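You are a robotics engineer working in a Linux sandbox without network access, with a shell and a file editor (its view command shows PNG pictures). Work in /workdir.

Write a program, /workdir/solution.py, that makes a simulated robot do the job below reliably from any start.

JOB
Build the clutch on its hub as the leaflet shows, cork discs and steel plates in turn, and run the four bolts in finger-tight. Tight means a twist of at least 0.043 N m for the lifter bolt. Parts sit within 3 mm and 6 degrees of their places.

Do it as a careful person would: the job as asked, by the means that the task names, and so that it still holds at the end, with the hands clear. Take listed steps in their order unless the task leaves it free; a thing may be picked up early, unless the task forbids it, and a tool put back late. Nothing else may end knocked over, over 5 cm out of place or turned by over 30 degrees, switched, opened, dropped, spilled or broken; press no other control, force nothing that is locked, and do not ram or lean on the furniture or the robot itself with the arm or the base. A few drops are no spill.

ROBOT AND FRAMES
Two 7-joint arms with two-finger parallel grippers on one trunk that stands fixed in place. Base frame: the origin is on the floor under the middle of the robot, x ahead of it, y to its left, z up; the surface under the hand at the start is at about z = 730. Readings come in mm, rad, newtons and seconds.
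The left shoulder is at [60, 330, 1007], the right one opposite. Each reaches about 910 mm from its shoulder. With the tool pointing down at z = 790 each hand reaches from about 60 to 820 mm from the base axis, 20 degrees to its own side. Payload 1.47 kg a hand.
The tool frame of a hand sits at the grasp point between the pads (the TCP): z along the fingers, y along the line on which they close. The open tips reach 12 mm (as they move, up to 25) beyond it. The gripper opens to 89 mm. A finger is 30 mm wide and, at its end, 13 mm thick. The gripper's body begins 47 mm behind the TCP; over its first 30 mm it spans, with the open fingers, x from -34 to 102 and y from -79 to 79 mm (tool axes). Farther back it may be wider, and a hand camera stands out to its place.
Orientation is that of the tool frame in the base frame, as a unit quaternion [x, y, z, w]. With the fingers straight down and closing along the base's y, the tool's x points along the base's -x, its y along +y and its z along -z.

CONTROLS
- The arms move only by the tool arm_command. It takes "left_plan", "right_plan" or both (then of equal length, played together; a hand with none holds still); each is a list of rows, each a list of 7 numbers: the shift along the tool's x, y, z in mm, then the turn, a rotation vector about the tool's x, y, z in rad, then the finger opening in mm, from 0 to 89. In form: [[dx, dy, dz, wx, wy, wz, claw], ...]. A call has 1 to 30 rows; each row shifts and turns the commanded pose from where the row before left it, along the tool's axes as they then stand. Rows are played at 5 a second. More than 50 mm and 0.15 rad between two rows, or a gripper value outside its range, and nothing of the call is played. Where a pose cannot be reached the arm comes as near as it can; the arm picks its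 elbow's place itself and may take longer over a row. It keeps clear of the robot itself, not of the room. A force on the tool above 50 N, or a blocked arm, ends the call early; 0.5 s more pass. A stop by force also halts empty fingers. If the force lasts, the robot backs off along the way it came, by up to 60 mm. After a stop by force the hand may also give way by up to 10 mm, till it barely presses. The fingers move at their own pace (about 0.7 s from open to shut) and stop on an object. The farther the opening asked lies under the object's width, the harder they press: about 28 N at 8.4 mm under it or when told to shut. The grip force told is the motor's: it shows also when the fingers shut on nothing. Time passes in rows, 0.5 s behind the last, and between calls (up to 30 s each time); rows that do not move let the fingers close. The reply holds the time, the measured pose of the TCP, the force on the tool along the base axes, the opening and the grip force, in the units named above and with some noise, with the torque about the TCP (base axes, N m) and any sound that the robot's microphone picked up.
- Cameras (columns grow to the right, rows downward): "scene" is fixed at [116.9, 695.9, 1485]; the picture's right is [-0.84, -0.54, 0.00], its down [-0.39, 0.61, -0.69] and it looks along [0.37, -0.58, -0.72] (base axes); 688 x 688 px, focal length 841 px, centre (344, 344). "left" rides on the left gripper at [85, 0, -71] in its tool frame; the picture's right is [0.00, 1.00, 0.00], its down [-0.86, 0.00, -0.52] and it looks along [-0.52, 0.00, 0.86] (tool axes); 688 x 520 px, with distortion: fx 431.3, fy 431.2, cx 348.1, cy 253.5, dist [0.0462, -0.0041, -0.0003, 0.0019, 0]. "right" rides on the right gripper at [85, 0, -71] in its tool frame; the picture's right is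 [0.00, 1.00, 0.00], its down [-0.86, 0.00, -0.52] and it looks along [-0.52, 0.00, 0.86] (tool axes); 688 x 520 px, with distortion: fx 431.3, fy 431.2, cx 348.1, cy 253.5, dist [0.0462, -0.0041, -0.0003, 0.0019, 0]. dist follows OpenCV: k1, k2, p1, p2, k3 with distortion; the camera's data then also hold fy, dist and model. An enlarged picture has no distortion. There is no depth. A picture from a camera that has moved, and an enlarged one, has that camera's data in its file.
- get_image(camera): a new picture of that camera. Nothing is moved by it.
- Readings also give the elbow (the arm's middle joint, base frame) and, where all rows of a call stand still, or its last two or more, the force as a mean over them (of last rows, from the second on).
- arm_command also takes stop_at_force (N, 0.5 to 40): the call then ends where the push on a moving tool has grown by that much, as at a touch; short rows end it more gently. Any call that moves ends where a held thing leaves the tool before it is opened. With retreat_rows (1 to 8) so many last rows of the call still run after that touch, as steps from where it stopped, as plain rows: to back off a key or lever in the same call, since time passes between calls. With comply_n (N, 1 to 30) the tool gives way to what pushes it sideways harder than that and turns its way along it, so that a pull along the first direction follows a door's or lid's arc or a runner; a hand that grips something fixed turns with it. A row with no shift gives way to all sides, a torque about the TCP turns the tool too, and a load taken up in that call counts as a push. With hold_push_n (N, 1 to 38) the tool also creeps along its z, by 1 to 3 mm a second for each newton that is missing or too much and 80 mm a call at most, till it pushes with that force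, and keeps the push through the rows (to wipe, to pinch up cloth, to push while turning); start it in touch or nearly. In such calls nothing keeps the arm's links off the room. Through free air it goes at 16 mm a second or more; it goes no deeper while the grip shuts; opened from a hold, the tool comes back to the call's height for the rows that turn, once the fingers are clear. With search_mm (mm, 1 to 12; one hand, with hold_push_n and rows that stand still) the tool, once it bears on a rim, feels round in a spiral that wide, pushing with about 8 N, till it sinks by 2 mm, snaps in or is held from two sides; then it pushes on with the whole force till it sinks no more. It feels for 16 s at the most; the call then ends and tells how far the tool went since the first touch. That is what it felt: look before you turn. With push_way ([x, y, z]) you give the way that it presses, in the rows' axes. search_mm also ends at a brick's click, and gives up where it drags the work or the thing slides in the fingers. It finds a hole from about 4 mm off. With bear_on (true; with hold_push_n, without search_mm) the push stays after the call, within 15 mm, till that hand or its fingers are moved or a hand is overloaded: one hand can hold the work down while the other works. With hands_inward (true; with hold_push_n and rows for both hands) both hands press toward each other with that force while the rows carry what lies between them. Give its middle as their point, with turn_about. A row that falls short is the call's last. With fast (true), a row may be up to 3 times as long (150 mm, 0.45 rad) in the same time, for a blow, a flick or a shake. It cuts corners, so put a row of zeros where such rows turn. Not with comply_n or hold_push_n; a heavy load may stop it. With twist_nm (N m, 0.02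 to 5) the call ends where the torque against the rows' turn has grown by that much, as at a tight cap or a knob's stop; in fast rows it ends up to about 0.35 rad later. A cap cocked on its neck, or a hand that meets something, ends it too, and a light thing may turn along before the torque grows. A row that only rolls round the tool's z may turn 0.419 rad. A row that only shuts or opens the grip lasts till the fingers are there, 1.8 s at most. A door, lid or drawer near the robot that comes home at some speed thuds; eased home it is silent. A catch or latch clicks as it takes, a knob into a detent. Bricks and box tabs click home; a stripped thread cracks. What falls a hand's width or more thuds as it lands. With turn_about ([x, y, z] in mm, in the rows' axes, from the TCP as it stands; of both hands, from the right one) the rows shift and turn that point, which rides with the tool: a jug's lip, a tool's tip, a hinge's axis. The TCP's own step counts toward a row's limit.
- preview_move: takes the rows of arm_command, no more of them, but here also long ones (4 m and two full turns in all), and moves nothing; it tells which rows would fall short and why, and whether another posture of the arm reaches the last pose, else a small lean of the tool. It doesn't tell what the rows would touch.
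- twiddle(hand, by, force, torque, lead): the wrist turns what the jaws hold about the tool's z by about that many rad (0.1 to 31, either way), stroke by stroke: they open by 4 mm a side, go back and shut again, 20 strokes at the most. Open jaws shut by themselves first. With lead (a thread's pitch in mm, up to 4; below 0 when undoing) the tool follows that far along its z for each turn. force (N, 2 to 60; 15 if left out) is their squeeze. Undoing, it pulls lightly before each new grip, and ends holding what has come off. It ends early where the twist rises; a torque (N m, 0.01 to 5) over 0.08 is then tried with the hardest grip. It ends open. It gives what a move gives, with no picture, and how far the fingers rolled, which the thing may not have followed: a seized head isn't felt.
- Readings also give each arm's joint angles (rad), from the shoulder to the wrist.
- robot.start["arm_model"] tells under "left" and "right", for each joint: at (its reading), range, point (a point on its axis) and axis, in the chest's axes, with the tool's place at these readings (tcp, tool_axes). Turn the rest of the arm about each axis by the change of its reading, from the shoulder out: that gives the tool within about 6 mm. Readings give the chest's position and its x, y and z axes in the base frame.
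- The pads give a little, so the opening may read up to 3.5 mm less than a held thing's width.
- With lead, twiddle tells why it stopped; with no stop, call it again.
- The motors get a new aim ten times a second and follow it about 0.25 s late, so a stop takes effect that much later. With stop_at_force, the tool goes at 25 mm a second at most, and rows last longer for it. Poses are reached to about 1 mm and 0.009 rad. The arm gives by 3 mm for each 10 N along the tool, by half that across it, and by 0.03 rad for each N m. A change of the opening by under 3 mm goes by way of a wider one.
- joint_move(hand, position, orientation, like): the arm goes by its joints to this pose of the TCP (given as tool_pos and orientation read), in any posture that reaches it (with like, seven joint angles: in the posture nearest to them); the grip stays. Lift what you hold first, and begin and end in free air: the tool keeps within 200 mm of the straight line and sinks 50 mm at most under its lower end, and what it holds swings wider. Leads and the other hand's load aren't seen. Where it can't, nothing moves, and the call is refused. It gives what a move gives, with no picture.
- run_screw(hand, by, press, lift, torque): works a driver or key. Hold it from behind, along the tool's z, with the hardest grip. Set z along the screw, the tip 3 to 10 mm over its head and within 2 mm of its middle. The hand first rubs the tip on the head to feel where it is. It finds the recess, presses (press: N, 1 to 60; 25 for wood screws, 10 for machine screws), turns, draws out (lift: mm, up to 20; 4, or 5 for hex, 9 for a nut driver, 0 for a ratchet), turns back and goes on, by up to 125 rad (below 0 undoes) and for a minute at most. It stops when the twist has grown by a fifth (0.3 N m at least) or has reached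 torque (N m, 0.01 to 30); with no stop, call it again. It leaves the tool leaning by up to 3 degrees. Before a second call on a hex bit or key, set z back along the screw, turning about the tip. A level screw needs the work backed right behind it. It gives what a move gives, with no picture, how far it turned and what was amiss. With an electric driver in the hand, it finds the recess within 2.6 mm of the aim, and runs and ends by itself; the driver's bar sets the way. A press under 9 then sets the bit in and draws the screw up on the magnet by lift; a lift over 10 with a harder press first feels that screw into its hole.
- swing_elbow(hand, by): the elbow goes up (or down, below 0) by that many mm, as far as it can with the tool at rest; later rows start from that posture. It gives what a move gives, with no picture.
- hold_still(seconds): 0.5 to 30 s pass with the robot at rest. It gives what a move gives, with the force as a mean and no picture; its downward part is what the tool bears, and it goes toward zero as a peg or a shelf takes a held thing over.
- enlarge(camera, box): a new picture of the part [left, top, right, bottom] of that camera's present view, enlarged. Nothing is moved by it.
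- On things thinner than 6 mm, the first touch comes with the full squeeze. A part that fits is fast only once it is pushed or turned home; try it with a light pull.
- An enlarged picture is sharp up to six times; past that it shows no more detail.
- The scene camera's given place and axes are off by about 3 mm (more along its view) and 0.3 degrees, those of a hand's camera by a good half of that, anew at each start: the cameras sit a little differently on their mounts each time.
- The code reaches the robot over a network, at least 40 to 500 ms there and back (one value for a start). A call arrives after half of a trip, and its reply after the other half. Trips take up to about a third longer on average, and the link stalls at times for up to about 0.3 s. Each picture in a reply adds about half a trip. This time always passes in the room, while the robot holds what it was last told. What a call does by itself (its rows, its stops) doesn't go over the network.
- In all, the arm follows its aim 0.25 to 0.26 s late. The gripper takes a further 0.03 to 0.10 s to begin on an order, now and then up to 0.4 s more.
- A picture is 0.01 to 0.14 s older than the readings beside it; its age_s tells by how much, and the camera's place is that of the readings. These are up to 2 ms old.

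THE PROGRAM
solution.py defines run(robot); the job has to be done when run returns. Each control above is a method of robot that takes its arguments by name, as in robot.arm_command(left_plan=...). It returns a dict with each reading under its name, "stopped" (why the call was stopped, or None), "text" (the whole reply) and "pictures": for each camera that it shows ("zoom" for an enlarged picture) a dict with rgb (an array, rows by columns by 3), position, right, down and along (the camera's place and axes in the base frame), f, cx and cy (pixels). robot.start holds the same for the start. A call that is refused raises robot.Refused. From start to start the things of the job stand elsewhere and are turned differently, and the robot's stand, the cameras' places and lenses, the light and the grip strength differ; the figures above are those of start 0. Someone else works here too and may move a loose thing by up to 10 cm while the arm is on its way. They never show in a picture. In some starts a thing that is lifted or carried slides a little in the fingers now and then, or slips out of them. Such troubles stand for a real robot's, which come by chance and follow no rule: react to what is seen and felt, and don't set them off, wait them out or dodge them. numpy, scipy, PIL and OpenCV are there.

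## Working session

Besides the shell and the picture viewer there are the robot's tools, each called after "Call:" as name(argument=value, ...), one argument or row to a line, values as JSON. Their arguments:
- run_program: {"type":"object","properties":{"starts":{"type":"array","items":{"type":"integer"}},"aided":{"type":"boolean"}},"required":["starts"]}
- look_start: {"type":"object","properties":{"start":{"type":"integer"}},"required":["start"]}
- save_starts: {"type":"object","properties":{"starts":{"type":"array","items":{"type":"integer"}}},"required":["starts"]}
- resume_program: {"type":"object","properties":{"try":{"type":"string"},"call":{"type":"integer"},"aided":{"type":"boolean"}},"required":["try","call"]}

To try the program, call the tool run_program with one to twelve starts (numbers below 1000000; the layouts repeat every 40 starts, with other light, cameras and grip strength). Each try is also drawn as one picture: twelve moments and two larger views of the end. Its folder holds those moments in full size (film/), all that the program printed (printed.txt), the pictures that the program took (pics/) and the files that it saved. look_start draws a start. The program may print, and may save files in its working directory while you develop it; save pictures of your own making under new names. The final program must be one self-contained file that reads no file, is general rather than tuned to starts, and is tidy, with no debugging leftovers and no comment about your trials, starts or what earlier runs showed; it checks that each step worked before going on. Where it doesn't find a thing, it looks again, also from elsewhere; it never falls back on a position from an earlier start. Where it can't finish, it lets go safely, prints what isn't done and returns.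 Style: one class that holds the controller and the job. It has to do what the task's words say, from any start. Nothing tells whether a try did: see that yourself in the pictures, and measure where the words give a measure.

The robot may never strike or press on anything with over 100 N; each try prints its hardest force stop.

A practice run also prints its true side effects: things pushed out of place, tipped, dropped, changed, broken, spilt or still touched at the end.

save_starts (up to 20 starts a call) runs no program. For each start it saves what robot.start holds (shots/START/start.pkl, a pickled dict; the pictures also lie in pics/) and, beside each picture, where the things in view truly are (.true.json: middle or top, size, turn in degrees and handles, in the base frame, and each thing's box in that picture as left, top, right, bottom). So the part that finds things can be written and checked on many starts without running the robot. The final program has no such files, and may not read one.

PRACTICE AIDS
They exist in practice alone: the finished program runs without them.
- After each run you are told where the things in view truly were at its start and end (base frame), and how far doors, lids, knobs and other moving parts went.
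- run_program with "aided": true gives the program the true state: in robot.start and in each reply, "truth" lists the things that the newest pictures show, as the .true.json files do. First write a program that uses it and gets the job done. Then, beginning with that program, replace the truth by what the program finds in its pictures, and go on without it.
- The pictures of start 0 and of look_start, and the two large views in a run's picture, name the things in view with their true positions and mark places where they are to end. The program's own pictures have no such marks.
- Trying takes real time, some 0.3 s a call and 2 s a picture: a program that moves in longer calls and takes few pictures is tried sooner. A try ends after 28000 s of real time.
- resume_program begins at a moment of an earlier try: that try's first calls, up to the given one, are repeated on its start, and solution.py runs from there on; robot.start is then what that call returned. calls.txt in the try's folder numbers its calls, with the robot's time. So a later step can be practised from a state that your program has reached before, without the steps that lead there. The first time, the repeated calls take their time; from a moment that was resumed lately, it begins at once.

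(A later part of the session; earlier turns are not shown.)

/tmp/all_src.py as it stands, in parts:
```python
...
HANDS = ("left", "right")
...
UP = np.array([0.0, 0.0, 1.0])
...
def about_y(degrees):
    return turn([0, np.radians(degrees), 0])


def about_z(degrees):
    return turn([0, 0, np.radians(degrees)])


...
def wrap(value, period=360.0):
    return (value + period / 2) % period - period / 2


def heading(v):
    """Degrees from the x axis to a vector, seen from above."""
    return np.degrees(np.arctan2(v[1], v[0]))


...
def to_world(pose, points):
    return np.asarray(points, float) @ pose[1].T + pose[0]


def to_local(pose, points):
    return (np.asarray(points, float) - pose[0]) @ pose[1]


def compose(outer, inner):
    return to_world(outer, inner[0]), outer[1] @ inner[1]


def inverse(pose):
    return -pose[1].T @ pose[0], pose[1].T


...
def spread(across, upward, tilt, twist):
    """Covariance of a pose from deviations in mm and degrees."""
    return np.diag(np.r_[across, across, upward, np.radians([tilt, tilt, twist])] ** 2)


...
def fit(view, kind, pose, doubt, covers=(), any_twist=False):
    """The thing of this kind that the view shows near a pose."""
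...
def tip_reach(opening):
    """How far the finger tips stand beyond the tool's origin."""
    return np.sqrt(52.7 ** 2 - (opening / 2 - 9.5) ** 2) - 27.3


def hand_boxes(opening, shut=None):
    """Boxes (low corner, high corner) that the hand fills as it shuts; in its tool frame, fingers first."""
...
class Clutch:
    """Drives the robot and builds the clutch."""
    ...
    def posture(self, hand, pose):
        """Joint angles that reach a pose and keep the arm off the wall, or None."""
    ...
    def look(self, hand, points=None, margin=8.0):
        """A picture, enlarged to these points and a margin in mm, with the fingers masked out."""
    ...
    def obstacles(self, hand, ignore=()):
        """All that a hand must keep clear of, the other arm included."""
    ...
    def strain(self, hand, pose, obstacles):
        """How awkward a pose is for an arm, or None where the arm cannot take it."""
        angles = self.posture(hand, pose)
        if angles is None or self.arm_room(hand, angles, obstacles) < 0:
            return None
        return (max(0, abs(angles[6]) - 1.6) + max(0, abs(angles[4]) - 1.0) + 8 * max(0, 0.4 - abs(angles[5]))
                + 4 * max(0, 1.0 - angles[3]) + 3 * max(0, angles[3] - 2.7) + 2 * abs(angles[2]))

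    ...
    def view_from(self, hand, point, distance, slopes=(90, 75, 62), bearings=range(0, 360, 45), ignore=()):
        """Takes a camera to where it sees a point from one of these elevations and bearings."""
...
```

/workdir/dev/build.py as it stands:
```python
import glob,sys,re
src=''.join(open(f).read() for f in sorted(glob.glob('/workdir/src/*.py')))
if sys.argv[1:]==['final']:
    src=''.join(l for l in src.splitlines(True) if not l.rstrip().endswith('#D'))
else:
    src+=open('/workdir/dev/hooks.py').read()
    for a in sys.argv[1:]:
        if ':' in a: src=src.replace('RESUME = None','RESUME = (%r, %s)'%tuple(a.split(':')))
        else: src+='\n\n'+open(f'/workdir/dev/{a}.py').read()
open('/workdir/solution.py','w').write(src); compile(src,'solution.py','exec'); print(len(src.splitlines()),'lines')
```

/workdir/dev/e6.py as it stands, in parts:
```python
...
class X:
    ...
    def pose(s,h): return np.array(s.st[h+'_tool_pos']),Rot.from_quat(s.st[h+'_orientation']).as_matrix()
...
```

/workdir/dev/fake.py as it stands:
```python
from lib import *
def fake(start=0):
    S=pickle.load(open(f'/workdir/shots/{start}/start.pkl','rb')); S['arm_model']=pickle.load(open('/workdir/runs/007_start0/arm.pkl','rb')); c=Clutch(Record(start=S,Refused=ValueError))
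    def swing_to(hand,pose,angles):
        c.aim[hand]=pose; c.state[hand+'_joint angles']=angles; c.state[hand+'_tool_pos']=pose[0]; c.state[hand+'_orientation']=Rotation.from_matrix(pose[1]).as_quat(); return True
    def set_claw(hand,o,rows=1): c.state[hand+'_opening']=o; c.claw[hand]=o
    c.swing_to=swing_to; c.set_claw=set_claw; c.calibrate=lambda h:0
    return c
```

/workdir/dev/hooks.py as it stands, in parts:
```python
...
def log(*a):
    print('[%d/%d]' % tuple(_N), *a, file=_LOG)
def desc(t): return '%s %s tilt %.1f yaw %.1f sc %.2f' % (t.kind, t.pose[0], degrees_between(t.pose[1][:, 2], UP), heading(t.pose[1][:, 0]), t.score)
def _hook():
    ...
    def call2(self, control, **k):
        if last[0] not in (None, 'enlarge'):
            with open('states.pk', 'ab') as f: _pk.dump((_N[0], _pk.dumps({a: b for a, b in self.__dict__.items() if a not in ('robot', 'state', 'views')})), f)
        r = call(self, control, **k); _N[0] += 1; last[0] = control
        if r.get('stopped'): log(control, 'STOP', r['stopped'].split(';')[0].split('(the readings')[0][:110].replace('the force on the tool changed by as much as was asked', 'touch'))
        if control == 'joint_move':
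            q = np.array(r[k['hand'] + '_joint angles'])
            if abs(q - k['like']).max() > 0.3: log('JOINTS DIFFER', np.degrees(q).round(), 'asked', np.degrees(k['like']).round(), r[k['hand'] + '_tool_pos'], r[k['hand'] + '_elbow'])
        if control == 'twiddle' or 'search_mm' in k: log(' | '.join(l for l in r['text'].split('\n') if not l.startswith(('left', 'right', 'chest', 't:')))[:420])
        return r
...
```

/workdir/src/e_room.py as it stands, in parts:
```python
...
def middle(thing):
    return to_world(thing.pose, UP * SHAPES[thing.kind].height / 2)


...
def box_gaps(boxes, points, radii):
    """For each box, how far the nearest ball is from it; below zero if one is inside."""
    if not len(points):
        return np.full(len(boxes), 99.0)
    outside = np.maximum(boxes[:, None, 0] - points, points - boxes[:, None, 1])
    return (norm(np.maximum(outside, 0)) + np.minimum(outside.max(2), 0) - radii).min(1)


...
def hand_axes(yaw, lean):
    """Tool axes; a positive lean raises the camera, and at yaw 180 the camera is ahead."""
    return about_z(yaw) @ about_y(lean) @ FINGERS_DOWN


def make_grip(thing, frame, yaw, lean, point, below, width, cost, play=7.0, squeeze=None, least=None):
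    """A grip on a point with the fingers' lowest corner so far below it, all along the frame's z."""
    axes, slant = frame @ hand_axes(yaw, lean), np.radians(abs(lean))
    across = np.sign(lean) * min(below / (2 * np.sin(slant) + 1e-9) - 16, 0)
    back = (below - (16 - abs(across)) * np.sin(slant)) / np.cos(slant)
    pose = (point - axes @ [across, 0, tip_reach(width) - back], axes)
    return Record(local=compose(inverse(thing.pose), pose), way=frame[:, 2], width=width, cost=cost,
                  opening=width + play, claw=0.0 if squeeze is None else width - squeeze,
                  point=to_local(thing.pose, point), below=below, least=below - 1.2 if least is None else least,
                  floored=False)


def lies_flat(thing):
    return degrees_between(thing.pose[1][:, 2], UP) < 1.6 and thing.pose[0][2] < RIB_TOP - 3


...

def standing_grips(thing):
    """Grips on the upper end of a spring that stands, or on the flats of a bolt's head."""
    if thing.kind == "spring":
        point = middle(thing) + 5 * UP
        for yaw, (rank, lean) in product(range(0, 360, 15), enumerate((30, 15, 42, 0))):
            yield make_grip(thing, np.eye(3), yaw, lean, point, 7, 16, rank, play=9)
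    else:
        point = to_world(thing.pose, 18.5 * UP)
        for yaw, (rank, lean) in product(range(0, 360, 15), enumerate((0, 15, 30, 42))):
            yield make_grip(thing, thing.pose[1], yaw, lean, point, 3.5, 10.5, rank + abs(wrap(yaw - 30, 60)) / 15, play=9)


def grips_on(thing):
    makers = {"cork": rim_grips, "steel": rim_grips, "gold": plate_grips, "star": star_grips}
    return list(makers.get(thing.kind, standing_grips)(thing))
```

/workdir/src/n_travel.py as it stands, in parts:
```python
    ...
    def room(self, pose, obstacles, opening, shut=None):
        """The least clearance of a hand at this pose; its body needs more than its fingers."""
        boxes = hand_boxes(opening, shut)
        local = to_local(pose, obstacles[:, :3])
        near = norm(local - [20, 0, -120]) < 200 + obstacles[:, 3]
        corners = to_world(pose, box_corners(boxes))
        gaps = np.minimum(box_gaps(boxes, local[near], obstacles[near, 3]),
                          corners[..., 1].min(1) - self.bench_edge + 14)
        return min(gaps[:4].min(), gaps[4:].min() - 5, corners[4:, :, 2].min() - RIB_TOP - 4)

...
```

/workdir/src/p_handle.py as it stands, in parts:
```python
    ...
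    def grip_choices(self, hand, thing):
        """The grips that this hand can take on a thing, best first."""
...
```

Call:
resume_program(
  try="037_start0",
  call=435,
)

```text
start 0: the program crashed; ended at 672 s after 4 calls; force stops 0; side effects: none; picture: runs/038_start0/film.png
truly, at the start (base frame, mm): cork clutch disc middle [474.0, 383.0, 744.0], turned 106.0 degrees; steel clutch plate middle [481.0, -411.0, 741.0], turned -176.0 degrees; cork clutch disc middle [396.0, 196.0, 744.0], turned 178.0 degrees; steel clutch plate middle [370.0, -107.0, 738.0], turned -40.0 degrees; cork clutch disc middle [597.0, 355.0, 741.0], turned -44.0 degrees; steel clutch plate middle [563.0, -309.0, 741.0], turned -100.0 degrees; cork clutch disc middle [503.0, 240.0, 744.0], turned -172.0 degrees; gold pressure plate middle [418.0, -262.0, 749.0], turned 74.0 degrees; blue coil spring middle [515.0, -84.0, 741.0], turned -16.0 degrees; blue coil spring middle [641.0, -110.0, 747.0], turned 123.0 degrees; blue coil spring middle [672.0, 117.0, 741.0], turned -106.0 degrees; blue coil spring middle [618.0, 57.0, 747.0], turned -165.0 degrees; star plate middle [493.0, 38.0, 743.0], turned 93.0 degrees; lifter bolt middle [718.0, -96.0, 741.0], turned 109.0 degrees; lifter bolt middle [332.0, 49.0, 741.0], turned 38.0 degrees; lifter bolt middle [709.0, -281.0, 741.0], turned 83.0 degrees
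truly, at the end (base frame, mm): cork clutch disc middle [430.0, -25.0, 775.0], turned 0.0 degrees; steel clutch plate middle [430.0, -24.0, 773.0], turned -89.0 degrees; cork clutch disc middle [430.0, -25.0, 766.0], turned 91.0 degrees; steel clutch plate middle [429.0, -25.0, 778.0], turned -31.0 degrees; cork clutch disc middle [429.0, -26.0, 780.0], turned -90.0 degrees; steel clutch plate middle [430.0, -25.0, 769.0], turned -29.0 degrees; cork clutch disc middle [430.0, -25.0, 771.0], turned -151.0 degrees; gold pressure plate middle [430.0, -25.0, 788.0], turned 90.0 degrees; blue coil spring middle [445.0, -11.0, 795.0], turned -17.0 degrees; blue coil spring middle [416.0, -10.0, 795.0], turned 156.0 degrees; blue coil spring middle [445.0, -41.0, 795.0], turned -135.0 degrees; blue coil spring middle [416.0, -40.0, 795.0], turned 179.0 degrees; star plate middle [430.0, -25.0, 810.0], turned 90.0 degrees; lifter bolt middle [445.0, -10.0, 810.0], turned 51.0 degrees; lifter bolt middle [504.0, -25.0, 741.0], turned 7.0 degrees; peg board middle [600.0, -25.0, 737.0], turned -90.0 degrees
Traceback (most recent call last):
  File "solution.py", line 1280, in run
    h=getit(c,'bolt'); ok=c.put_on(h,place); log('PUT',ok); c.let_go(h,c.opening(h)+7); c.shift(h,20*UP)
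  File "solution.py", line 1261, in getit
    if c.pick_up(h,t,next(c.grip_choices(h,t))): return h
                     ~~~~^^^^^^^^^^^^^^^^^^^^^
StopIteration
```

```bash
cd /workdir && cat runs/038_start0/log.txt | cut -c1-200
```

```text
[436/0] travel left 1 [430. 330. 960.] [  0. -19.   0. 137.   0.  62.   0.]
[437/0] travel right 1 [478.2  -68.5  897.14] [ 30.  -0.  -0. 137.  25.  27. -51.]
[439/1] seen bolt [503.52 -25.94 729.86] tilt 0.1 yaw -21.2 sc 0.79
```

```bash
cd /workdir/dev && cat >> fake.py <<'E'
def restore(run,call=None):
    c=fake(); d0=None
    with open(glob.glob(f'/workdir/runs/{run}*/states.pk')[0] if not os.path.exists(f'/workdir/runs/{run}') else f'/workdir/runs/{run}/states.pk','rb') as f:
        while 1:
            try: n,d=pickle.load(f)
            except EOFError: break
            if call is None or n<=call: d0=d
    c.__dict__.update(pickle.loads(d0))
    for h in HANDS:
        q=c.__dict__.get('_q',{}).get(h); q=c.posture(h,c.aim[h]) if q is None else q
        c.swing_to(h,c.aim[h],q); c.state[h+'_opening']=c.load[h].width if c.load[h] else c.claw[h]
    return c
E
sed -i "s/if last\[0\] not in (None, 'enlarge'):/self._q = {h: self.joints(h) for h in HANDS}\n        if last[0] not in (None, 'enlarge'):/" hooks.py
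cat > q.py <<'E'
from fake import *
c=restore('038'); t=[t for t in c.loose if t.kind=='bolt'][0]; t.pose=(np.array([503.5,-25.9,729.9]),about_z(-21))
print([(t.kind,t.pose[0]) for t in c.loose],[(t.kind,t.pose[0]) for t in c.built])
ob=c.obstacles('right',[t])
for g in grips_on(t):
    p=compose(t.pose,g.local)
    if p[1][0,0]>.8: print(p[1][:,0],p[1][:,2],c.strain('right',p,ob),box_gaps(hand_boxes(g.opening,g.width),to_local(p,ob[:,:3]),ob[:,3]).round(1))
E
python3 q.py
```

```text
[('bolt', array([503.5, -25.9, 729.9])), ('bolt', array([ 709., -281.,  730.])), ('bolt', array([718., -96., 730.]))] [('cork', array([429.8, -25.6, 764. ])), ('steel', array([429.8, -25.6, 767. ])), ('cork', array([429.8, -25.6, 769. ])), ('steel', array([429.8, -25.6, 772. ])), ('cork', array([429.8, -25.6, 774. ])), ('steel', array([429.8, -25.6, 777. ])), ('cork', array([429.8, -25.6, 779. ])), ('gold', array([429.8, -25.6, 780.8])), ('spring', array([444.65, -10.75, 784.5 ])), ('spring', array([414.95, -40.45, 784.5 ])), ('spring', array([414.95, -10.75, 784.5 ])), ('spring', array([444.65, -40.45, 784.5 ])), ('star', array([430.22, -25.75, 806.21])), ('bolt', array([444.65, -10.75, 798.74]))]
[ 0.81 -0.59  0.  ] [ 0.  0. -1.] 1.5405621637413516e-10 [ -4.    8.7   2.4  20.9  -7.5  15.7  14.1  21.4   4.8  55.1  30.4 110.4]
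[ 0.93 -0.36  0.  ] [ 0.  0. -1.] 1.0188158393692856e-10 [ -1.3   7.6   7.8  17.6  -0.1  10.9  19.   20.5   5.6  59.4  30.4 110.7]
[ 0.9  -0.35  0.26] [ 0.24 -0.09 -0.97] 1.7557575351022394e-06 [-1.1  7.8  5.1 16.4 -2.9  8.4 16.4 16.6 -2.7 56.5 17.8 97.9]
[ 0.81 -0.31  0.5 ] [ 0.47 -0.18 -0.87] 0.3849163007712302 [ -3.6   3.1  -1.6   9.2  -9.7   0.5   0.5   9.9 -13.1  49.5   3.8  82.7]
[ 0.99 -0.1   0.  ] [ 0.  0. -1.] 7.085149430836385e-12 [  1.1   4.   11.6  14.1   4.4   6.9  19.8  20.   11.2  62.4  30.4 110.6]
[ 0.96 -0.1   0.26] [ 0.26 -0.03 -0.97] 4.770805723893485e-06 [ 1.1  4.   9.7 12.4  1.5  4.1 16.6 16.6  1.5 58.8 17.8 97.9]
[ 0.86 -0.09  0.5 ] [ 0.5  -0.05 -0.87] 0.7297463071432275 [ -1.4   0.4   1.3   4.1  -7.4  -3.6   6.8   8.7 -13.3  50.5   3.3  82.3]
[0.99 0.16 0.  ] [ 0.  0. -1.] 1.23949303858338e-10 [  4.8   0.   15.2  10.4   7.8   3.7  20.   19.6  10.1  62.   30.4 110.4]
[0.95 0.15 0.26] [ 0.26  0.04 -0.97] 0.6377009988426798 [ 4.9  0.2 13.2  8.9  4.8  0.9 16.6 16.6  0.2 58.4 18.9 98.9]
[0.86 0.14 0.5 ] [ 0.49  0.08 -0.87] 2.197985147148074 [  0.6  -1.8   5.2   0.7  -2.4  -8.3   9.9   4.9 -17.1  50.3   3.6  82.4]
[0.91 0.41 0.  ] [ 0.  0. -1.] 2.822796054982053e-10 [  7.7  -2.   18.7   6.5  12.   -1.8  20.7  18.9   4.2  58.4  31.5 110.4]
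[0.88 0.39 0.26] [ 0.24  0.11 -0.97] 1.1112572037965358 [  9.   -1.8  17.4   3.7   9.5  -4.6  16.8  14.4  -6.   55.8  21.5 101. ]
```

```bash
cd /workdir && python3 - <<'E'
p='src/n_travel.py'; s=open(p).read()
s=s.replace("return min(gaps[:4].min(), gaps[4:].min() - 5, corners","return min(gaps[:4].min(), gaps[4:6].min() - 2, gaps[6:].min() - 5, corners")
open(p,'w').write(s)
p='src/e_room.py'; s=open(p).read()
s=s.replace("enumerate((0, 15, 30, 42))","enumerate((15, 0, 30, -15, 42, -28))").replace("enumerate((30, 15, 42, 0))","enumerate((30, 15, 42, 0, -15, -28))")
open(p,'w').write(s)
E
cd dev; cat > q.py <<'E'
from fake import *
c=restore('038'); t=[t for t in c.loose if t.kind=='bolt'][0]; t.pose=(np.array([503.5,-25.9,729.9]),about_z(-21))
list(c.grip_choices('right',t))
E
python3 q.py; cd ..; python3 dev/build.py x3 x5 037_start0:435
```

```text
grip right bolt cost 5.5 room 1.1 at [503.5 -25.9 748.4] below 3.5 width 10.5 z [ 0.  0. -1.] of 4
grip right bolt cost 5.8 room 0.0 at [503.5 -25.9 748.4] below 3.5 width 10.5 z [ 0.  0. -1.] of 4
grip right bolt cost 6.3 room 1.1 at [503.5 -25.9 748.4] below 3.5 width 10.5 z [ 0.  0. -1.] of 4
grip right bolt cost 6.9 room 0.0 at [503.5 -25.9 748.4] below 3.5 width 10.5 z [ 0.  0. -1.] of 4
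1284 lines
```

```bash
cd /workdir && python3 - <<'E'
p='src/e_room.py'; s=open(p).read()
a=s.index('def make_grip'); b=s.index('def lies_flat')
s=s[:a]+'''def make_grip(thing, frame, yaw, lean, point, below, width, cost, across=None, play=7.0, squeeze=None, least=None):
    """A grip on a point, with the fingers reaching so far below it along the frame's z.

    The point lies so far across the pads from their middle; left out, it lies over their lowest corner.
    """
    axes, slant = frame @ hand_axes(yaw, lean), np.radians(abs(lean))
    if across is None:
        across = np.sign(lean) * min(below / (2 * np.sin(slant) + 1e-9) - 16, 0)
        back = (below - (16 - abs(across)) * np.sin(slant)) / np.cos(slant)
    else:
        back = below * np.cos(slant)
    pose = (point - axes @ [across, 0, tip_reach(width) - back], axes)
    return Record(local=compose(inverse(thing.pose), pose), way=frame[:, 2], width=width, cost=cost,
                  opening=width + play, claw=0.0 if squeeze is None else width - squeeze,
                  point=to_local(thing.pose, point), below=below, least=below - 1.2 if least is None else least,
                  floored=False)


'''+s[b:]
a=s.index('def standing_grips')
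s=s[:a]+'''def standing_grips(thing):
    """Grips on the upper end of a spring that stands, or on the flats of a bolt's head."""
    spring = thing.kind == "spring"
    frame, point = (np.eye(3), middle(thing) + 5 * UP) if spring else (thing.pose[1], to_world(thing.pose, 18.5 * UP))
    below, width = (7, 16) if spring else (3.5, 10.5)
    for yaw in range(0, 360, 15):
        askew = 0 if spring else abs(wrap(yaw - 30, 60)) / 15
        for lean, cost in ((30, 0), (15, 1), (42, 2), (0, 3)) if spring else ((15, 0), (0, 1), (30, 1), (42, 3)):
            yield make_grip(thing, frame, yaw, lean, point, below, width, cost + askew, play=9)
        for lean, across in ((0, -10), (0, 10), (-10, -10), (10, 10)):
            yield make_grip(thing, frame, yaw, lean, point, min(below, 4.5), width, 4 + askew, across, play=9)


def lying_grips(thing):
    """Grips from behind on a spring or bolt that lies, such that it can be stood on end."""
    axis = thing.pose[1][:, 2]
    if thing.kind == "spring":
        ends, width = [(middle(thing) + 4 * way, way) for way in (axis, -axis)], 16
    else:
        ends, width = [(to_world(thing.pose, 13.6 * UP), axis)], 14
    for (point, way), (lean, cost) in product(ends, ((60, 0), (52, 1), (45, 2.5), (-28, 4), (35, 5))):
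        yield make_grip(thing, np.eye(3), heading(way) + 180 * (lean < 0), lean, point, 5, width, cost, play=9, least=3)


def stands(thing):
    return abs(thing.pose[1][2, 2]) > 0.8


def grips_on(thing):
    if thing.kind == "bolt" and thing.pose[1][2, 2] < -0.8:
        return []
    makers = {"cork": rim_grips, "steel": rim_grips, "gold": plate_grips, "star": star_grips}
    return list(makers.get(thing.kind, standing_grips if stands(thing) else lying_grips)(thing))
'''
open(p,'w').write(s)
E
cd dev; cat >> q.py <<'E'
t.pose=(np.array([560,-200,738.]),about_y(90)); t.kind='spring'
list(c.grip_choices('right',t))
E
python3 q.py; cd ..; python3 dev/build.py x3 x5 037_start0:435
```

```text
grip right bolt cost 4.0 room 9.4 at [503.5 -25.9 748.4] below 3.5 width 10.5 z [ 0.  0. -1.] of 21
grip right bolt cost 4.0 room 9.9 at [503.5 -25.9 748.4] below 3.5 width 10.5 z [-0.17 -0.03 -0.98] of 21
grip right bolt cost 5.0 room 10.1 at [503.5 -25.9 748.4] below 3.5 width 10.5 z [ 0.  0. -1.] of 21
grip right bolt cost 5.0 room 4.1 at [503.5 -25.9 748.4] below 3.5 width 10.5 z [ 0.  0. -1.] of 21
grip right bolt cost 5.0 room 8.6 at [503.5 -25.9 748.4] below 3.5 width 10.5 z [-0.16 -0.07 -0.98] of 21
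grip right bolt cost 5.0 room 10.5 at [503.5 -25.9 748.4] below 3.5 width 10.5 z [-0.17  0.02 -0.98] of 21
grip right bolt cost 5.0 room 4.0 at [503.5 -25.9 748.4] below 3.5 width 10.5 z [-0.14  0.1  -0.98] of 21
grip right bolt cost 5.1 room 6.1 at [503.5 -25.9 748.4] below 3.5 width 10.5 z [ 0.  0. -1.] of 21
grip right bolt cost 5.2 room 9.9 at [503.5 -25.9 748.4] below 3.5 width 10.5 z [-0.17 -0.03 -0.98] of 21
grip right bolt cost 5.5 room 1.1 at [503.5 -25.9 748.4] below 3.5 width 10.5 z [ 0.  0. -1.] of 21
grip right bolt cost 5.5 room 4.0 at [503.5 -25.9 748.4] below 3.5 width 10.5 z [-0.14  0.1  -0.98] of 21
grip right bolt cost 5.8 room 0.0 at [503.5 -25.9 748.4] below 3.5 width 10.5 z [ 0.  0. -1.] of 21
grip right bolt cost 5.8 room 5.4 at [503.5 -25.9 748.4] below 3.5 width 10.5 z [ 0.  0. -1.] of 21
grip right bolt cost 6.0 room 10.5 at [503.5 -25.9 748.4] below 3.5 width 10.5 z [-0.17  0.02 -0.98] of 21
grip right bolt cost 6.0 room 5.6 at [503.5 -25.9 748.4] below 3.5 width 10.5 z [ 0.  0. -1.] of 21
grip right bolt cost 6.0 room 8.5 at [503.5 -25.9 748.4] below 3.5 width 10.5 z [-0.16  0.06 -0.98] of 21
grip right bolt cost 6.3 room 1.1 at [503.5 -25.9 748.4] below 3.5 width 10.5 z [ 0.  0. -1.] of 21
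grip right bolt cost 6.6 room 5.4 at [503.5 -25.9 748.4] below 3.5 width 10.5 z [ 0.  0. -1.] of 21
grip right bolt cost 6.8 room 8.5 at [503.5 -25.9 748.4] below 3.5 width 10.5 z [-0.16  0.06 -0.98] of 21
grip right bolt cost 6.9 room 0.0 at [503.5 -25.9 748.4] below 3.5 width 10.5 z [ 0.  0. -1.] of 21
grip right bolt cost 7.1 room 3.0 at [503.5 -25.9 748.4] below 3.5 width 10.5 z [-0.13 -0.11 -0.98] of 21
grip right spring cost 4.0 room 11.2 at [ 567. -200.  738.] below 5 width 16 z [ 0.79  0.   -0.62] of 5
grip right spring cost 4.0 room 17.7 at [ 575. -200.  738.] below 5 width 16 z [-0.47  0.   -0.88] of 5
grip right spring cost 5.7 room 15.0 at [ 567. -200.  738.] below 5 width 16 z [ 0.71  0.   -0.71] of 5
grip right spring cost 7.2 room 17.7 at [ 567. -200.  738.] below 5 width 16 z [ 0.47  0.   -0.88] of 5
grip right spring cost 9.1 room 19.6 at [ 567. -200.  738.] below 5 width 16 z [ 0.57  0.   -0.82] of 5
1308 lines
```

Call:
resume_program(
  try="037_start0",
  call=435,
)

```text
start 0: the program ran to its end; ended at 1488 s after 168 calls; force stops 0; side effects: none; picture: runs/039_start0/film.png
truly, at the start (base frame, mm): cork clutch disc middle [474.0, 383.0, 744.0], turned 106.0 degrees; steel clutch plate middle [481.0, -411.0, 741.0], turned -176.0 degrees; cork clutch disc middle [396.0, 196.0, 744.0], turned 178.0 degrees; steel clutch plate middle [370.0, -107.0, 738.0], turned -40.0 degrees; cork clutch disc middle [597.0, 355.0, 741.0], turned -44.0 degrees; steel clutch plate middle [563.0, -309.0, 741.0], turned -100.0 degrees; cork clutch disc middle [503.0, 240.0, 744.0], turned -172.0 degrees; gold pressure plate middle [418.0, -262.0, 749.0], turned 74.0 degrees; blue coil spring middle [515.0, -84.0, 741.0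], turned -16.0 degrees; blue coil spring middle [641.0, -110.0, 747.0], turned 123.0 degrees; blue coil spring middle [672.0, 117.0, 741.0], turned -106.0 degrees; blue coil spring middle [618.0, 57.0, 747.0], turned -165.0 degrees; star plate middle [493.0, 38.0, 743.0], turned 93.0 degrees; lifter bolt middle [718.0, -96.0, 741.0], turned 109.0 degrees; lifter bolt middle [332.0, 49.0, 741.0], turned 38.0 degrees; lifter bolt middle [709.0, -281.0, 741.0], turned 83.0 degrees
truly, at the end (base frame, mm): cork clutch disc middle [430.0, -25.0, 775.0], turned 0.0 degrees; steel clutch plate middle [430.0, -24.0, 773.0], turned -89.0 degrees; cork clutch disc middle [430.0, -25.0, 766.0], turned 91.0 degrees; steel clutch plate middle [429.0, -25.0, 778.0], turned -31.0 degrees; cork clutch disc middle [429.0, -26.0, 780.0], turned -90.0 degrees; steel clutch plate middle [430.0, -25.0, 769.0], turned -29.0 degrees; cork clutch disc middle [430.0, -25.0, 771.0], turned -151.0 degrees; gold pressure plate middle [430.0, -25.0, 788.0], turned 90.0 degrees; blue coil spring middle [445.0, -11.0, 795.0], turned -17.0 degrees; blue coil spring middle [416.0, -10.0, 795.0], turned 156.0 degrees; blue coil spring middle [445.0, -41.0, 795.0], turned -135.0 degrees; blue coil spring middle [416.0, -40.0, 795.0], turned 179.0 degrees; star plate middle [430.0, -25.0, 810.0], turned 91.0 degrees; lifter bolt middle [445.0, -40.0, 809.0], turned -86.0 degrees; lifter bolt middle [445.0, -10.0, 810.0], turned 51.0 degrees; lifter bolt middle [415.0, -10.0, 810.0], turned 97.0 degrees
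```

```bash
cd /workdir && cat runs/039_start0/log.txt | cut -c1-170
```

```text
[436/0] travel left 1 [430. 330. 960.] [  0. -19.   0. 137.   0.  62.   0.]
[437/0] travel right 1 [478.2  -68.5  897.14] [ 30.  -0.  -0. 137.  25.  27. -51.]
[439/1] seen bolt [503.85 -25.33 729.87] tilt 0.1 yaw -21.1 sc 0.81
[439/1] grip right bolt cost 4.0 room 9.6 at [503.83 -25.29 748.37] below 3.5 width 10.5 z [ 0. -0. -1.] of 21
[440/1] travel right 2 [513.68 -23.66 785.1 ] [ 34.  29.   0. 110.  -0.  41.  25.]
[443/2]   again bolt [503.31 -25.45 730.08] tilt 0.5 yaw -21.9 sc 0.73 moved [-0.54 -0.12  0.21]
[445/3]   again bolt [503.28 -25.72 730.44] tilt 0.7 yaw -22.1 sc 0.83 moved [-0.03 -0.27  0.36]
[445/3]   close in [ 0.2   0.84 -0.81] depth 4.3 of 3.5 aside 0.8 push 0.2
[446/3]   shut 10.2 27.7 [0.2, -0.3, 0.5]
[448/4]   load sc 0.81 slid [-0.22 -1.11  0.37  0.87 -0.57  0.76] opening 10.2 27.9
[448/4] turns [(15.9, 62.6), (15.9, 63.1), (15.9, 63.1), (15.9, 63.1)]
[448/4] travel right 2 [421.7  -32.95 868.52] [ 40.   6.  -0. 127.  -1.  46.  -6.]
[452/5]   load sc 0.76 slid [-0.02 -0.07  0.    0.24 -0.01  0.07] opening 10.2 27.6
[452/5]   miss [ 0.7  -0.63  0.33  0.16  0.18 -0.06] hub [-0.33  0.42 -0.01] sc 0.73 F [0.2, 0.7, 0.6]
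[454/6]   load sc 0.78 slid [-0.07  0.03  0.   -0.02 -0.21  0.1 ] opening 10.2 27.7
[454/6]   miss [ 0.04  0.25  0.18 -0.07  0.23 -0.12] hub [-0.28  0.38  0.02] sc 0.75 F [0.1, 0.6, -1.1]
[455/6] arm_command STOP stopped in row 9 (right hand): touch
[455/6]   sank 8.7 of 14.0 [-0.5, -0.1, 0.4]
[455/6] PUT True
[458/6] travel right 1 [414.95 -40.45 857.21] [ 39.   6.  -0. 129.   0.  45. -21.]
[460/7]   centre bolt [414.81 -40.26 805.93] tilt 0.5 yaw 15.0 sc 0.62 [-14.7  -15.05  67.85] hub sc 0.80
[460/7]     miss [ -0.27  -0.02 -10.29] [-0.4, -0.1, -0.3]
[462/8]   centre bolt [415.26 -40.05 804.91] tilt 0.8 yaw 14.2 sc 0.68 [-14.67 -15.01  67.43] hub sc 0.74
[462/8]     miss [ 0.98  0.93 -1.85] [-0.2, 0.9, -0.8]
[464/9]   centre bolt [415.12 -39.76 805.59] tilt 0.6 yaw 15.4 sc 0.66 [-14.73 -15.03  67.72] hub sc 0.76
[464/9]     miss [-0.44 -0.2   0.54] [0.2, 0.4, 0.8]
[465/9] fingers rolled: 18.85 | strokes: 7
[466/10]   centre bolt [415.3  -38.63 803.32] tilt 1.1 yaw 28.7 sc 0.77 [-14.78 -15.1   65.06] hub sc 0.49
[466/10]     miss [ 0.2   0.9  -0.28] [0.2, 0.0, -0.3]
[468/11]   centre bolt [415.59 -38.98 803.08] tilt 1.0 yaw 29.1 sc 0.76 [-14.71 -14.99  64.85] hub sc 0.55
[468/11]     miss [-0.07 -0.64 -0.47] [0.4, 0.1, 0.6]
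[469/11] fingers rolled: 18.675 | strokes: 7
[470/12]   centre bolt [415.12 -39.19 800.35] tilt 1.1 yaw 37.6 sc 0.71 [-14.76 -15.14  62.01] hub sc 0.66
[470/12]     miss [-0.16  0.5  -0.24] [0.6, 0.9, 0.4]
[471/12] twiddle STOP the twist at the wrist rose to the torque asked for
[471/12] fingers rolled: 1.134 | strokes: 4 | stopped: the twist at the wrist rose to the torque asked for
[472/13]   centre bolt [414.25 -39.96 800.19] tilt 0.8 yaw 36.4 sc 0.69 [-14.83 -15.08  61.85] hub sc 0.72
[472/13]     miss [-0.62  0.32 -0.21] [0.7, -0.2, -0.3]
[473/13] twiddle STOP the twist at the wrist rose to the torque asked for
[473/13] fingers rolled: 1.065 | strokes: 3 | stopped: the twist at the wrist rose to the torque asked for
[474/14]   centre bolt [414.48 -39.16 799.92] tilt 0.9 yaw 37.6 sc 0.72 [-14.93 -14.99  61.61] hub sc 0.70
[474/14]     miss [-0.42  0.95 -0.47] [0.3, 0.1, -0.2]
[476/15]   centre bolt [415.31 -38.9  799.87] tilt 0.7 yaw 36.7 sc 0.73 [-14.88 -14.97  61.58] hub sc 0.68
[476/15]     miss [1.05 0.55 0.47] [-1.6, 0.2, -0.4]
[478/16]   centre bolt [414.94 -38.88 799.79] tilt 0.6 yaw 37.4 sc 0.71 [-14.91 -14.97  61.51] hub sc 0.69
[478/16]     miss [ 0.19 -0.04 -0.43] [0.2, -0.3, 0.6]
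[479/16] twiddle STOP the twist at the wrist rose to the torque asked for
[479/16] fingers rolled: 1.065 | strokes: 3 | stopped: the twist at the wrist rose to the torque asked for
[480/17]   centre bolt [415.02 -39.77 800.04] tilt 0.4 yaw 36.6 sc 0.70 [-14.71 -15.03  61.83] hub sc 0.75
[480/17]     miss [-0.24  0.31  0.35] [0.1, 0.1, -0.5]
[481/17] twiddle STOP the twist at the wrist rose to the torque asked for
[481/17] fingers rolled: 4.084 | strokes: 7 | stopped: the twist at the wrist rose to the torque asked for
[482/18]   centre bolt [414.71 -39.27 799.89] tilt 0.9 yaw 34.1 sc 0.68 [-14.87 -15.12  61.8 ] hub sc 0.69
[482/18]     miss [-0.67  0.5   0.39] [0.6, -0.4, -0.5]
[484/19]   centre bolt [415.5  -39.83 799.65] tilt 0.8 yaw 34.1 sc 0.68 [-14.89 -15.05  61.53] hub sc 0.70
[484/19]     miss [0.79 0.03 0.24] [0.0, -0.2, 1.0]
[485/19] twiddle STOP the twist at the wrist rose to the torque asked for
[485/19] fingers rolled: 0.0 | strokes: 2 | stopped: the twist at the wrist rose to the torque asked for
[486/20]   centre bolt [415.56 -40.45 799.43] tilt 0.6 yaw 34.1 sc 0.67 [-14.91 -15.07  61.43] hub sc 0.71
[486/20]     miss [0.78 0.29 0.43] [0.4, 0.5, 0.8]
[488/21]   centre bolt [414.69 -40.31 799.82] tilt 0.7 yaw 34.1 sc 0.68 [-14.88 -15.1   61.61] hub sc 0.71
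[488/21]     miss [-0.24 -0.14  0.34] [0.8, 0.4, 0.3]
[489/21] RUN IN True
[491/21] travel right 1 [ 665.5  -255.2   897.14] [ 10.  20.  -0. 108. -24.  37.  58.]
[493/22] seen bolt [ 708.59 -279.64  729.93] tilt 0.0 yaw -8.6 sc 0.84
[493/22] grip right bolt cost 0.0 room 17.4 at [ 708.6  -279.63  748.43] below 3.5 width 10.5 z [ 0.2  -0.16 -0.97] of 158
[494/22] travel right 1 [ 710.84 -281.4   788.44] [  7.  41.  -0.  93. -18.  37.  59.]
[496/23]   again bolt [ 709.04 -281.15  729.54] tilt 0.5 yaw -7.8 sc 0.84 moved [ 0.45 -1.51 -0.39]
[498/24]   again bolt [ 707.63 -281.52  729.42] tilt 0.3 yaw -7.7 sc 0.78 moved [-1.41 -0.37 -0.12]
[498/24]   close in [ 1.2   0.03 -0.77] depth 4.3 of 3.5 aside 0.8 push 0.7
[499/24]   shut 10.1 28.1 [0.3, -0.4, 0.9]
[501/25]   load sc 0.74 slid [-0.33 -0.02  0.27 -2.17 -0.16 -0.62] opening 10.1 27.9
[501/25] turns [(15.6, 61.1), (15.6, 61.1), (15.7, 61.6), (16.0, 62.6)]
[501/25] travel right 2 [418.54 -12.7  871.69] [ 45.   4.  -0. 132. -21.  36.  76.]
[505/26]   load sc 0.71 slid [ 0.05  0.05 -0.04 -0.03 -0.01 -0.06] opening 10.1 28.3
[505/26]   miss [ 0.52 -1.81  0.22 -0.13  0.11 -0.02] hub [-0.59  1.75  0.12] sc 0.79 F [0.3, 0.7, -0.3]
[507/27]   load sc 0.71 slid [ 0.02  0.05 -0.01 -0.11  0.   -0.15] opening 10.1 28.0
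[507/27]   miss [ 0.71 -0.25 -0.17 -0.27  0.08  0.07] hub [-0.85  0.88 -0.06] sc 0.83 F [-0.2, 0.9, -0.5]
[508/27] arm_command STOP stopped in row 8 (right hand): touch
[508/27]   sank 8.3 of 15.5 [-1.2, -1.8, 0.5]
[508/27] PUT True
[511/27] travel right 1 [414.95 -10.75 857.21] [ 42.  10.  -0. 125.   0.  46.  72.]
[513/28]   centre bolt [415.03 -10.19 805.64] tilt 1.0 yaw 13.6 sc 0.68 [-14.95  14.7   67.54] hub sc 0.75
[513/28]     miss [ -0.11   0.88 -10.63] [0.6, -0.3, 0.2]
[515/29]   centre bolt [414.8   -9.89 805.84] tilt 1.0 yaw 13.3 sc 0.65 [-14.94  14.8   67.66] hub sc 0.74
[515/29]     miss [-0.5   0.65  0.27] [-0.5, 0.1, -0.3]
[517/30]   centre bolt [414.4   -9.74 806.04] tilt 1.1 yaw 12.6 sc 0.62 [-14.9   14.81  67.83] hub sc 0.71
[517/30]     miss [-0.04 -0.32  0.04] [0.5, -0.1, -0.4]
[518/30] fingers rolled: 20.246 | strokes: 7
[519/31]   centre bolt [414.43 -10.31 802.79] tilt 0.9 yaw 40.3 sc 0.72 [-14.66  14.64  64.69] hub sc 0.66
[519/31]     miss [ 0.1  1.5 -1.2] [-0.6, -0.2, -0.4]
[521/32]   centre bolt [414.8  -10.61 802.6 ] tilt 0.7 yaw 40.3 sc 0.77 [-14.68  14.8   64.47] hub sc 0.67
[521/32]     miss [-0.26 -0.1   0.36] [0.5, 0.3, 0.8]
[522/32] fingers rolled: 18.535 | strokes: 9
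[523/33]   centre bolt [414.56  -9.76 799.86] tilt 1.4 yaw 53.4 sc 0.63 [-14.81  14.66  61.78] hub sc 0.74
[523/33]     miss [-0.95  0.96 -2.84] [-2.5, -1.5, 3.6]
[525/34]   centre bolt [414.39  -9.58 798.99] tilt 1.0 yaw 57.4 sc 0.63 [-14.94  14.73  60.99] hub sc 0.68
[525/34]     miss [-0.77  0.65 -2.64] [-3.4, -2.3, 8.2]
[526/34] arm_command STOP stopped in row 2 (right hand): touch
[527/35]   centre bolt [415.    -8.97 799.89] tilt 0.9 yaw 53.2 sc 0.68 [-14.85  14.73  61.82] hub sc 0.73
[527/35]     miss [-2.19  1.24 -3.31] [1.0, 1.1, 0.4]
[529/36]   centre bolt [415.5   -9.5  800.54] tilt 0.9 yaw 53.9 sc 0.68 [-14.74  14.78  62.48] hub sc 0.71
[529/36]     miss [1.16 0.47 0.73] [-1.4, 0.5, -0.6]
[531/37]   centre bolt [414.85  -9.19 799.8 ] tilt 0.7 yaw 57.2 sc 0.67 [-14.93  14.65  61.66] hub sc 0.72
[531/37]     miss [-0.28 -0.   -0.81] [0.4, 0.0, 0.2]
[533/37] twiddle STOP the twist at the wrist rose to the torque asked for
[533/37] fingers rolled: 0.035 | strokes: 2 | stopped: the twist at the wrist rose to the torque asked for
[534/38]   centre bolt [413.8   -9.25 800.08] tilt 0.8 yaw 58.9 sc 0.64 [-14.84  14.78  62.02] hub sc 0.72
[534/38]     miss [0.21 0.   0.48] [-0.8, -1.1, 0.5]
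[535/38] twiddle STOP the twist at the wrist rose to the torque asked for
[535/38] fingers rolled: 1.065 | strokes: 4 | stopped: the twist at the wrist rose to the torque asked for
[536/39]   centre bolt [414.31 -10.48 799.8 ] tilt 0.3 yaw 52.8 sc 0.71 [-14.71  14.72  61.92] hub sc 0.59
[536/39]     miss [-0.29  0.42 -0.  ] [0.0, -0.5, 1.1]
[537/39] twiddle STOP the twist at the wrist rose to the torque asked for
[537/39] fingers rolled: 4.102 | strokes: 4 | stopped: the twist at the wrist rose to the torque asked for
[538/40]   centre bolt [415.33  -9.54 799.38] tilt 0.6 yaw 54.0 sc 0.72 [-14.75  14.65  61.78] hub sc 0.60
[538/40]     miss [-0.18  1.   -1.64] [0.1, 0.1, 0.8]
[540/41]   centre bolt [415.58  -9.65 799.7 ] tilt 0.4 yaw 53.1 sc 0.71 [-14.73  14.72  61.87] hub sc 0.60
[540/41]     miss [ 0.35 -0.21 -0.78] [-0.4, 1.1, 0.6]
[541/41] twiddle STOP the twist at the wrist rose to the torque asked for
[541/41] fingers rolled: 3.875 | strokes: 4 | stopped: the twist at the wrist rose to the torque asked for
[542/42]   centre bolt [414.01 -10.8  800.28] tilt 0.7 yaw 66.3 sc 0.70 [-14.65  14.61  62.15] hub sc 0.62
[542/42]     miss [-1.03 -0.24 -2.34] [0.7, 1.4, 0.2]
[544/43]   centre bolt [414.41  -9.47 799.49] tilt 1.3 yaw 66.3 sc 0.65 [-14.65  14.35  61.7 ] hub sc 0.69
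[544/43]     miss [-0.73  0.38 -1.07] [1.4, 0.6, 2.6]
[546/44]   centre bolt [414.14  -9.06 799.43] tilt 1.9 yaw 66.1 sc 0.64 [-14.72  14.5   61.77] hub sc 0.70
[546/44]     miss [-0.6   0.48 -0.75] [0.3, 1.0, 3.1]
[547/44] twiddle STOP the twist at the wrist rose to the torque asked for
[547/44] fingers rolled: 0.035 | strokes: 2 | stopped: the twist at the wrist rose to the torque asked for
[548/45]   centre bolt [415.06  -8.28 799.35] tilt 1.6 yaw 65.9 sc 0.66 [-14.71  14.49  61.68] hub sc 0.66
[548/45]     miss [-1.06  0.19 -1.56] [0.4, -0.9, -0.6]
[550/46]   centre bolt [415.01  -8.14 799.2 ] tilt 1.6 yaw 67.1 sc 0.67 [-14.72  14.35  61.68] hub sc 0.65
[550/46]     miss [-0.35  0.57 -0.81] [-0.6, 0.9, 0.7]
[552/47]   centre bolt [415.13  -7.68 799.09] tilt 1.9 yaw 66.2 sc 0.63 [-14.75  14.5   61.62] hub sc 0.66
[552/47]     miss [ 0.03  0.55 -0.57] [1.2, -1.3, 2.6]
[553/47] RUN IN True
[555/47] travel right 1 [667.43 -95.41 897.14] [ 23.  26.  -0. 102. -16.  33.  34.]
[557/48] seen bolt [717.53 -96.39 729.87] tilt 0.0 yaw 19.4 sc 0.72
[557/48] grip right bolt cost 1.1 room 7.6 at [717.53 -96.38 748.37] below 3.5 width 10.5 z [ 0.49 -0.09 -0.87] of 26
[558/48] travel right 1 [716.78 -96.23 789.72] [ 21.  44.  -0.  93. -42.  23.  68.]
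[560/49]   again bolt [717.27 -95.62 729.53] tilt 0.3 yaw 19.0 sc 0.81 moved [-0.26  0.77 -0.34]
[562/50]   again bolt [717.14 -95.67 729.47] tilt 0.2 yaw 18.9 sc 0.78 moved [-0.13 -0.05 -0.07]
[562/50]   close in [-0.32 -0.15  0.79] depth 2.7 of 3.5 aside 0.2 push -0.4
[563/50]   shut 10.0 27.7 [-0.5, 0.1, -0.1]
[565/51]   load sc 0.70 slid [-0.14 -0.01 -0.    0.47 -0.31  0.37] opening 10.0 28.0
[565/51] turns [(15.7, 61.6), (15.7, 61.1), (15.9, 61.1), (16.1, 61.1)]
[565/51] travel right 2 [443.42 -40.14 874.3 ] [ 40.   0.   0. 140. -53.  25.  86.]
[569/52]   load sc 0.75 slid [ 0.01  0.03  0.02 -0.04 -0.02  0.01] opening 10.0 28.0
[569/52]   miss [ 0.43 -1.46 -0.1  -0.09 -0.09  0.12] hub [-0.11  1.29  0.04] sc 0.57 F [0.0, -0.4, 0.1]
[571/53]   load sc 0.76 slid [-0.04 -0.02  0.06  0.13  0.04 -0.02] opening 10.0 27.5
[571/53]   miss [ 0.14 -1.34 -0.08  0.02 -0.14  0.21] hub [0.08 1.58 0.06] sc 0.48 F [0.8, -0.8, -0.5]
[573/54]   load sc 0.74 slid [ 0.01 -0.09  0.02  0.18  0.09  0.07] opening 10.0 28.0
[573/54]   miss [ 0.72  0.07  0.29  0.16 -0.21  0.21] hub [-0.61  1.5   0.09] sc 0.47 F [0.2, -0.5, 0.1]
[574/54] arm_command STOP stopped in row 9 (right hand): touch
[574/54]   sank 8.1 of 15.0 [-0.1, -0.4, 0.4]
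[574/54] PUT True
[577/54] travel right 2 [444.65 -40.45 857.21] [ 37.  10.  -0. 124.   0.  46.  37.]
[580/55]   centre bolt [444.57 -40.07 805.9 ] tilt 0.7 yaw -30.2 sc 0.72 [ 14.94 -15.34  67.85] hub sc 0.67
[580/55]     miss [-0.71  1.18 -9.99] [0.8, -0.4, -0.6]
[582/56]   centre bolt [444.29 -39.87 805.76] tilt 0.7 yaw -30.3 sc 0.73 [ 14.89 -15.21  67.75] hub sc 0.63
[582/56]     miss [ 0.04 -0.29 -1.24] [-1.0, -0.2, 0.6]
[584/57]   centre bolt [445.27 -40.42 805.59] tilt 0.7 yaw -30.5 sc 0.74 [ 14.89 -15.24  67.74] hub sc 0.65
[584/57]     miss [0.62 0.1  0.03] [1.2, 0.1, -0.3]
[585/57] fingers rolled: 20.944 | strokes: 8
[586/58]   centre bolt [444.78 -39.38 802.71] tilt 1.2 yaw -26.6 sc 0.66 [ 15.05 -15.11  64.51] hub sc 0.63
[586/58]     miss [-0.36  0.56 -0.49] [0.1, 0.1, -0.6]
[587/58] fingers rolled: 18.85 | strokes: 7
[588/59]   centre bolt [445.18 -39.17 799.69] tilt 1.1 yaw -29.4 sc 0.65 [ 15.12 -15.13  61.5 ] hub sc 0.63
[588/59]     miss [-0.42  0.68 -0.51] [0.1, 0.5, -0.6]
[589/59] twiddle STOP the twist at the wrist rose to the torque asked for
[589/59] fingers rolled: 7.243 | strokes: 5 | stopped: the twist at the wrist rose to the torque asked for
[590/60]   centre bolt [445.02 -40.69 797.94] tilt 1.0 yaw -53.1 sc 0.67 [ 14.89 -15.08  59.99] hub sc 0.64
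[590/60]     miss [ 1.32  1.6  -0.95] [0.9, 0.0, -1.3]
[592/61]   centre bolt [444.94 -40.05 798.15] tilt 0.8 yaw -52.5 sc 0.67 [ 15.   -15.12  60.24] hub sc 0.65
[592/61]     miss [-0.13  0.9  -0.3 ] [-1.3, -0.9, 0.6]
[594/62]   centre bolt [444.96 -39.89 798.18] tilt 1.0 yaw -53.3 sc 0.66 [ 14.94 -15.05  60.26] hub sc 0.62
[594/62]     miss [-0.03  0.51 -0.21] [0.4, -1.3, -0.1]
[595/62] twiddle STOP the twist at the wrist rose to the torque asked for
[595/62] fingers rolled: 0.035 | strokes: 2 | stopped: the twist at the wrist rose to the torque asked for
[596/63]   centre bolt [445.17 -40.1  798.38] tilt 0.6 yaw -55.8 sc 0.66 [ 15.04 -15.2   60.45] hub sc 0.61
[596/63]     miss [-0.16  0.89 -0.52] [0.5, -1.8, 0.9]
[598/64]   centre bolt [445.1  -39.76 798.21] tilt 0.7 yaw -55.8 sc 0.68 [ 14.98 -15.19  60.32] hub sc 0.58
[598/64]     miss [-0.05  0.9  -0.51] [-0.5, -0.3, 0.5]
[600/65]   centre bolt [444.87 -39.5  798.17] tilt 0.6 yaw -55.8 sc 0.68 [ 14.93 -15.12  60.18] hub sc 0.60
[600/65]     miss [ 0.44  0.38 -0.36] [0.5, -2.7, 2.2]
[601/65] RUN IN True
[602/65] travel right 1 [ 430. -317.  960.] [  2. -19.  -0. 137.  -0.  62.   2.]
```

```bash
cd /workdir && cat > dev/x5.py <<'E'
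def run(robot):
    c=Clutch(robot); star=[t for t in c.built if t.kind=='star'][0]; bolts=[t for t in c.built if t.kind=='bolt']
    for h,bs in (('left',(90,135)),('right',(270,315))):
      for b in bs:
        p=to_world(c.hub.pose,[0,0,72]); log(c.view_from(h,p,170,(10,15,22),(b,))); v=c.look(h,p,30)
        s=fit(v,'star',star.pose,spread(1,1,1,1),bolts); log(desc(s))
        for t in bolts:
            f=fit(v,'bolt',t.pose,spread(1,1,1,1),[star]+[o for o in bolts if o is not t],True); log('   ',desc(f),to_local(s.pose,f.pose[0]))
E
python3 dev/build.py x3 x5 039_start0:602; tail -3 runs/039_start0/calls.txt
```

```text
1308 lines
601 1484.9 s arm_command
602 1486.1 s arm_command
603 1487.6 s joint_move
```

```bash
cd /workdir && python3 dev/build.py x3 x5 039_start0:601
```

```text
1308 lines
```

Call:
resume_program(
  try="039_start0",
  call=601,
  aided=true,
)

```text
start 0: the program ran to its end; ended at 1495 s after 10 calls; force stops 0; side effects: none; picture: runs/040_start0/film.png
truly, at the start (base frame, mm): cork clutch disc middle [474.0, 383.0, 744.0], turned 106.0 degrees; steel clutch plate middle [481.0, -411.0, 741.0], turned -176.0 degrees; cork clutch disc middle [396.0, 196.0, 744.0], turned 178.0 degrees; steel clutch plate middle [370.0, -107.0, 738.0], turned -40.0 degrees; cork clutch disc middle [597.0, 355.0, 741.0], turned -44.0 degrees; steel clutch plate middle [563.0, -309.0, 741.0], turned -100.0 degrees; cork clutch disc middle [503.0, 240.0, 744.0], turned -172.0 degrees; gold pressure plate middle [418.0, -262.0, 749.0], turned 74.0 degrees; blue coil spring middle [515.0, -84.0, 741.0], turned -16.0 degrees; blue coil spring middle [641.0, -110.0, 747.0], turned 123.0 degrees; blue coil spring middle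 [672.0, 117.0, 741.0], turned -106.0 degrees; blue coil spring middle [618.0, 57.0, 747.0], turned -165.0 degrees; star plate middle [493.0, 38.0, 743.0], turned 93.0 degrees; lifter bolt middle [718.0, -96.0, 741.0], turned 109.0 degrees; lifter bolt middle [332.0, 49.0, 741.0], turned 38.0 degrees; lifter bolt middle [709.0, -281.0, 741.0], turned 83.0 degrees
truly, at the end (base frame, mm): cork clutch disc middle [430.0, -25.0, 775.0], turned 0.0 degrees; steel clutch plate middle [430.0, -24.0, 773.0], turned -89.0 degrees; cork clutch disc middle [430.0, -25.0, 766.0], turned 91.0 degrees; steel clutch plate middle [429.0, -25.0, 778.0], turned -31.0 degrees; cork clutch disc middle [429.0, -26.0, 780.0], turned -90.0 degrees; steel clutch plate middle [430.0, -25.0, 769.0], turned -29.0 degrees; cork clutch disc middle [430.0, -25.0, 771.0], turned -151.0 degrees; gold pressure plate middle [430.0, -25.0, 788.0], turned 90.0 degrees; blue coil spring middle [445.0, -11.0, 795.0], turned -18.0 degrees; blue coil spring middle [416.0, -9.0, 795.0], turned 156.0 degrees; blue coil spring middle [445.0, -41.0, 795.0], turned -137.0 degrees; blue coil spring middle [415.0, -40.0, 795.0], turned 179.0 degrees; star plate middle [430.0, -25.0, 810.0], turned 90.0 degrees; lifter bolt middle [445.0, -40.0, 809.0], turned -85.0 degrees; lifter bolt middle [445.0, -10.0, 810.0], turned 70.0 degrees; lifter bolt middle [415.0, -10.0, 809.0], turned -136.0 degrees
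```

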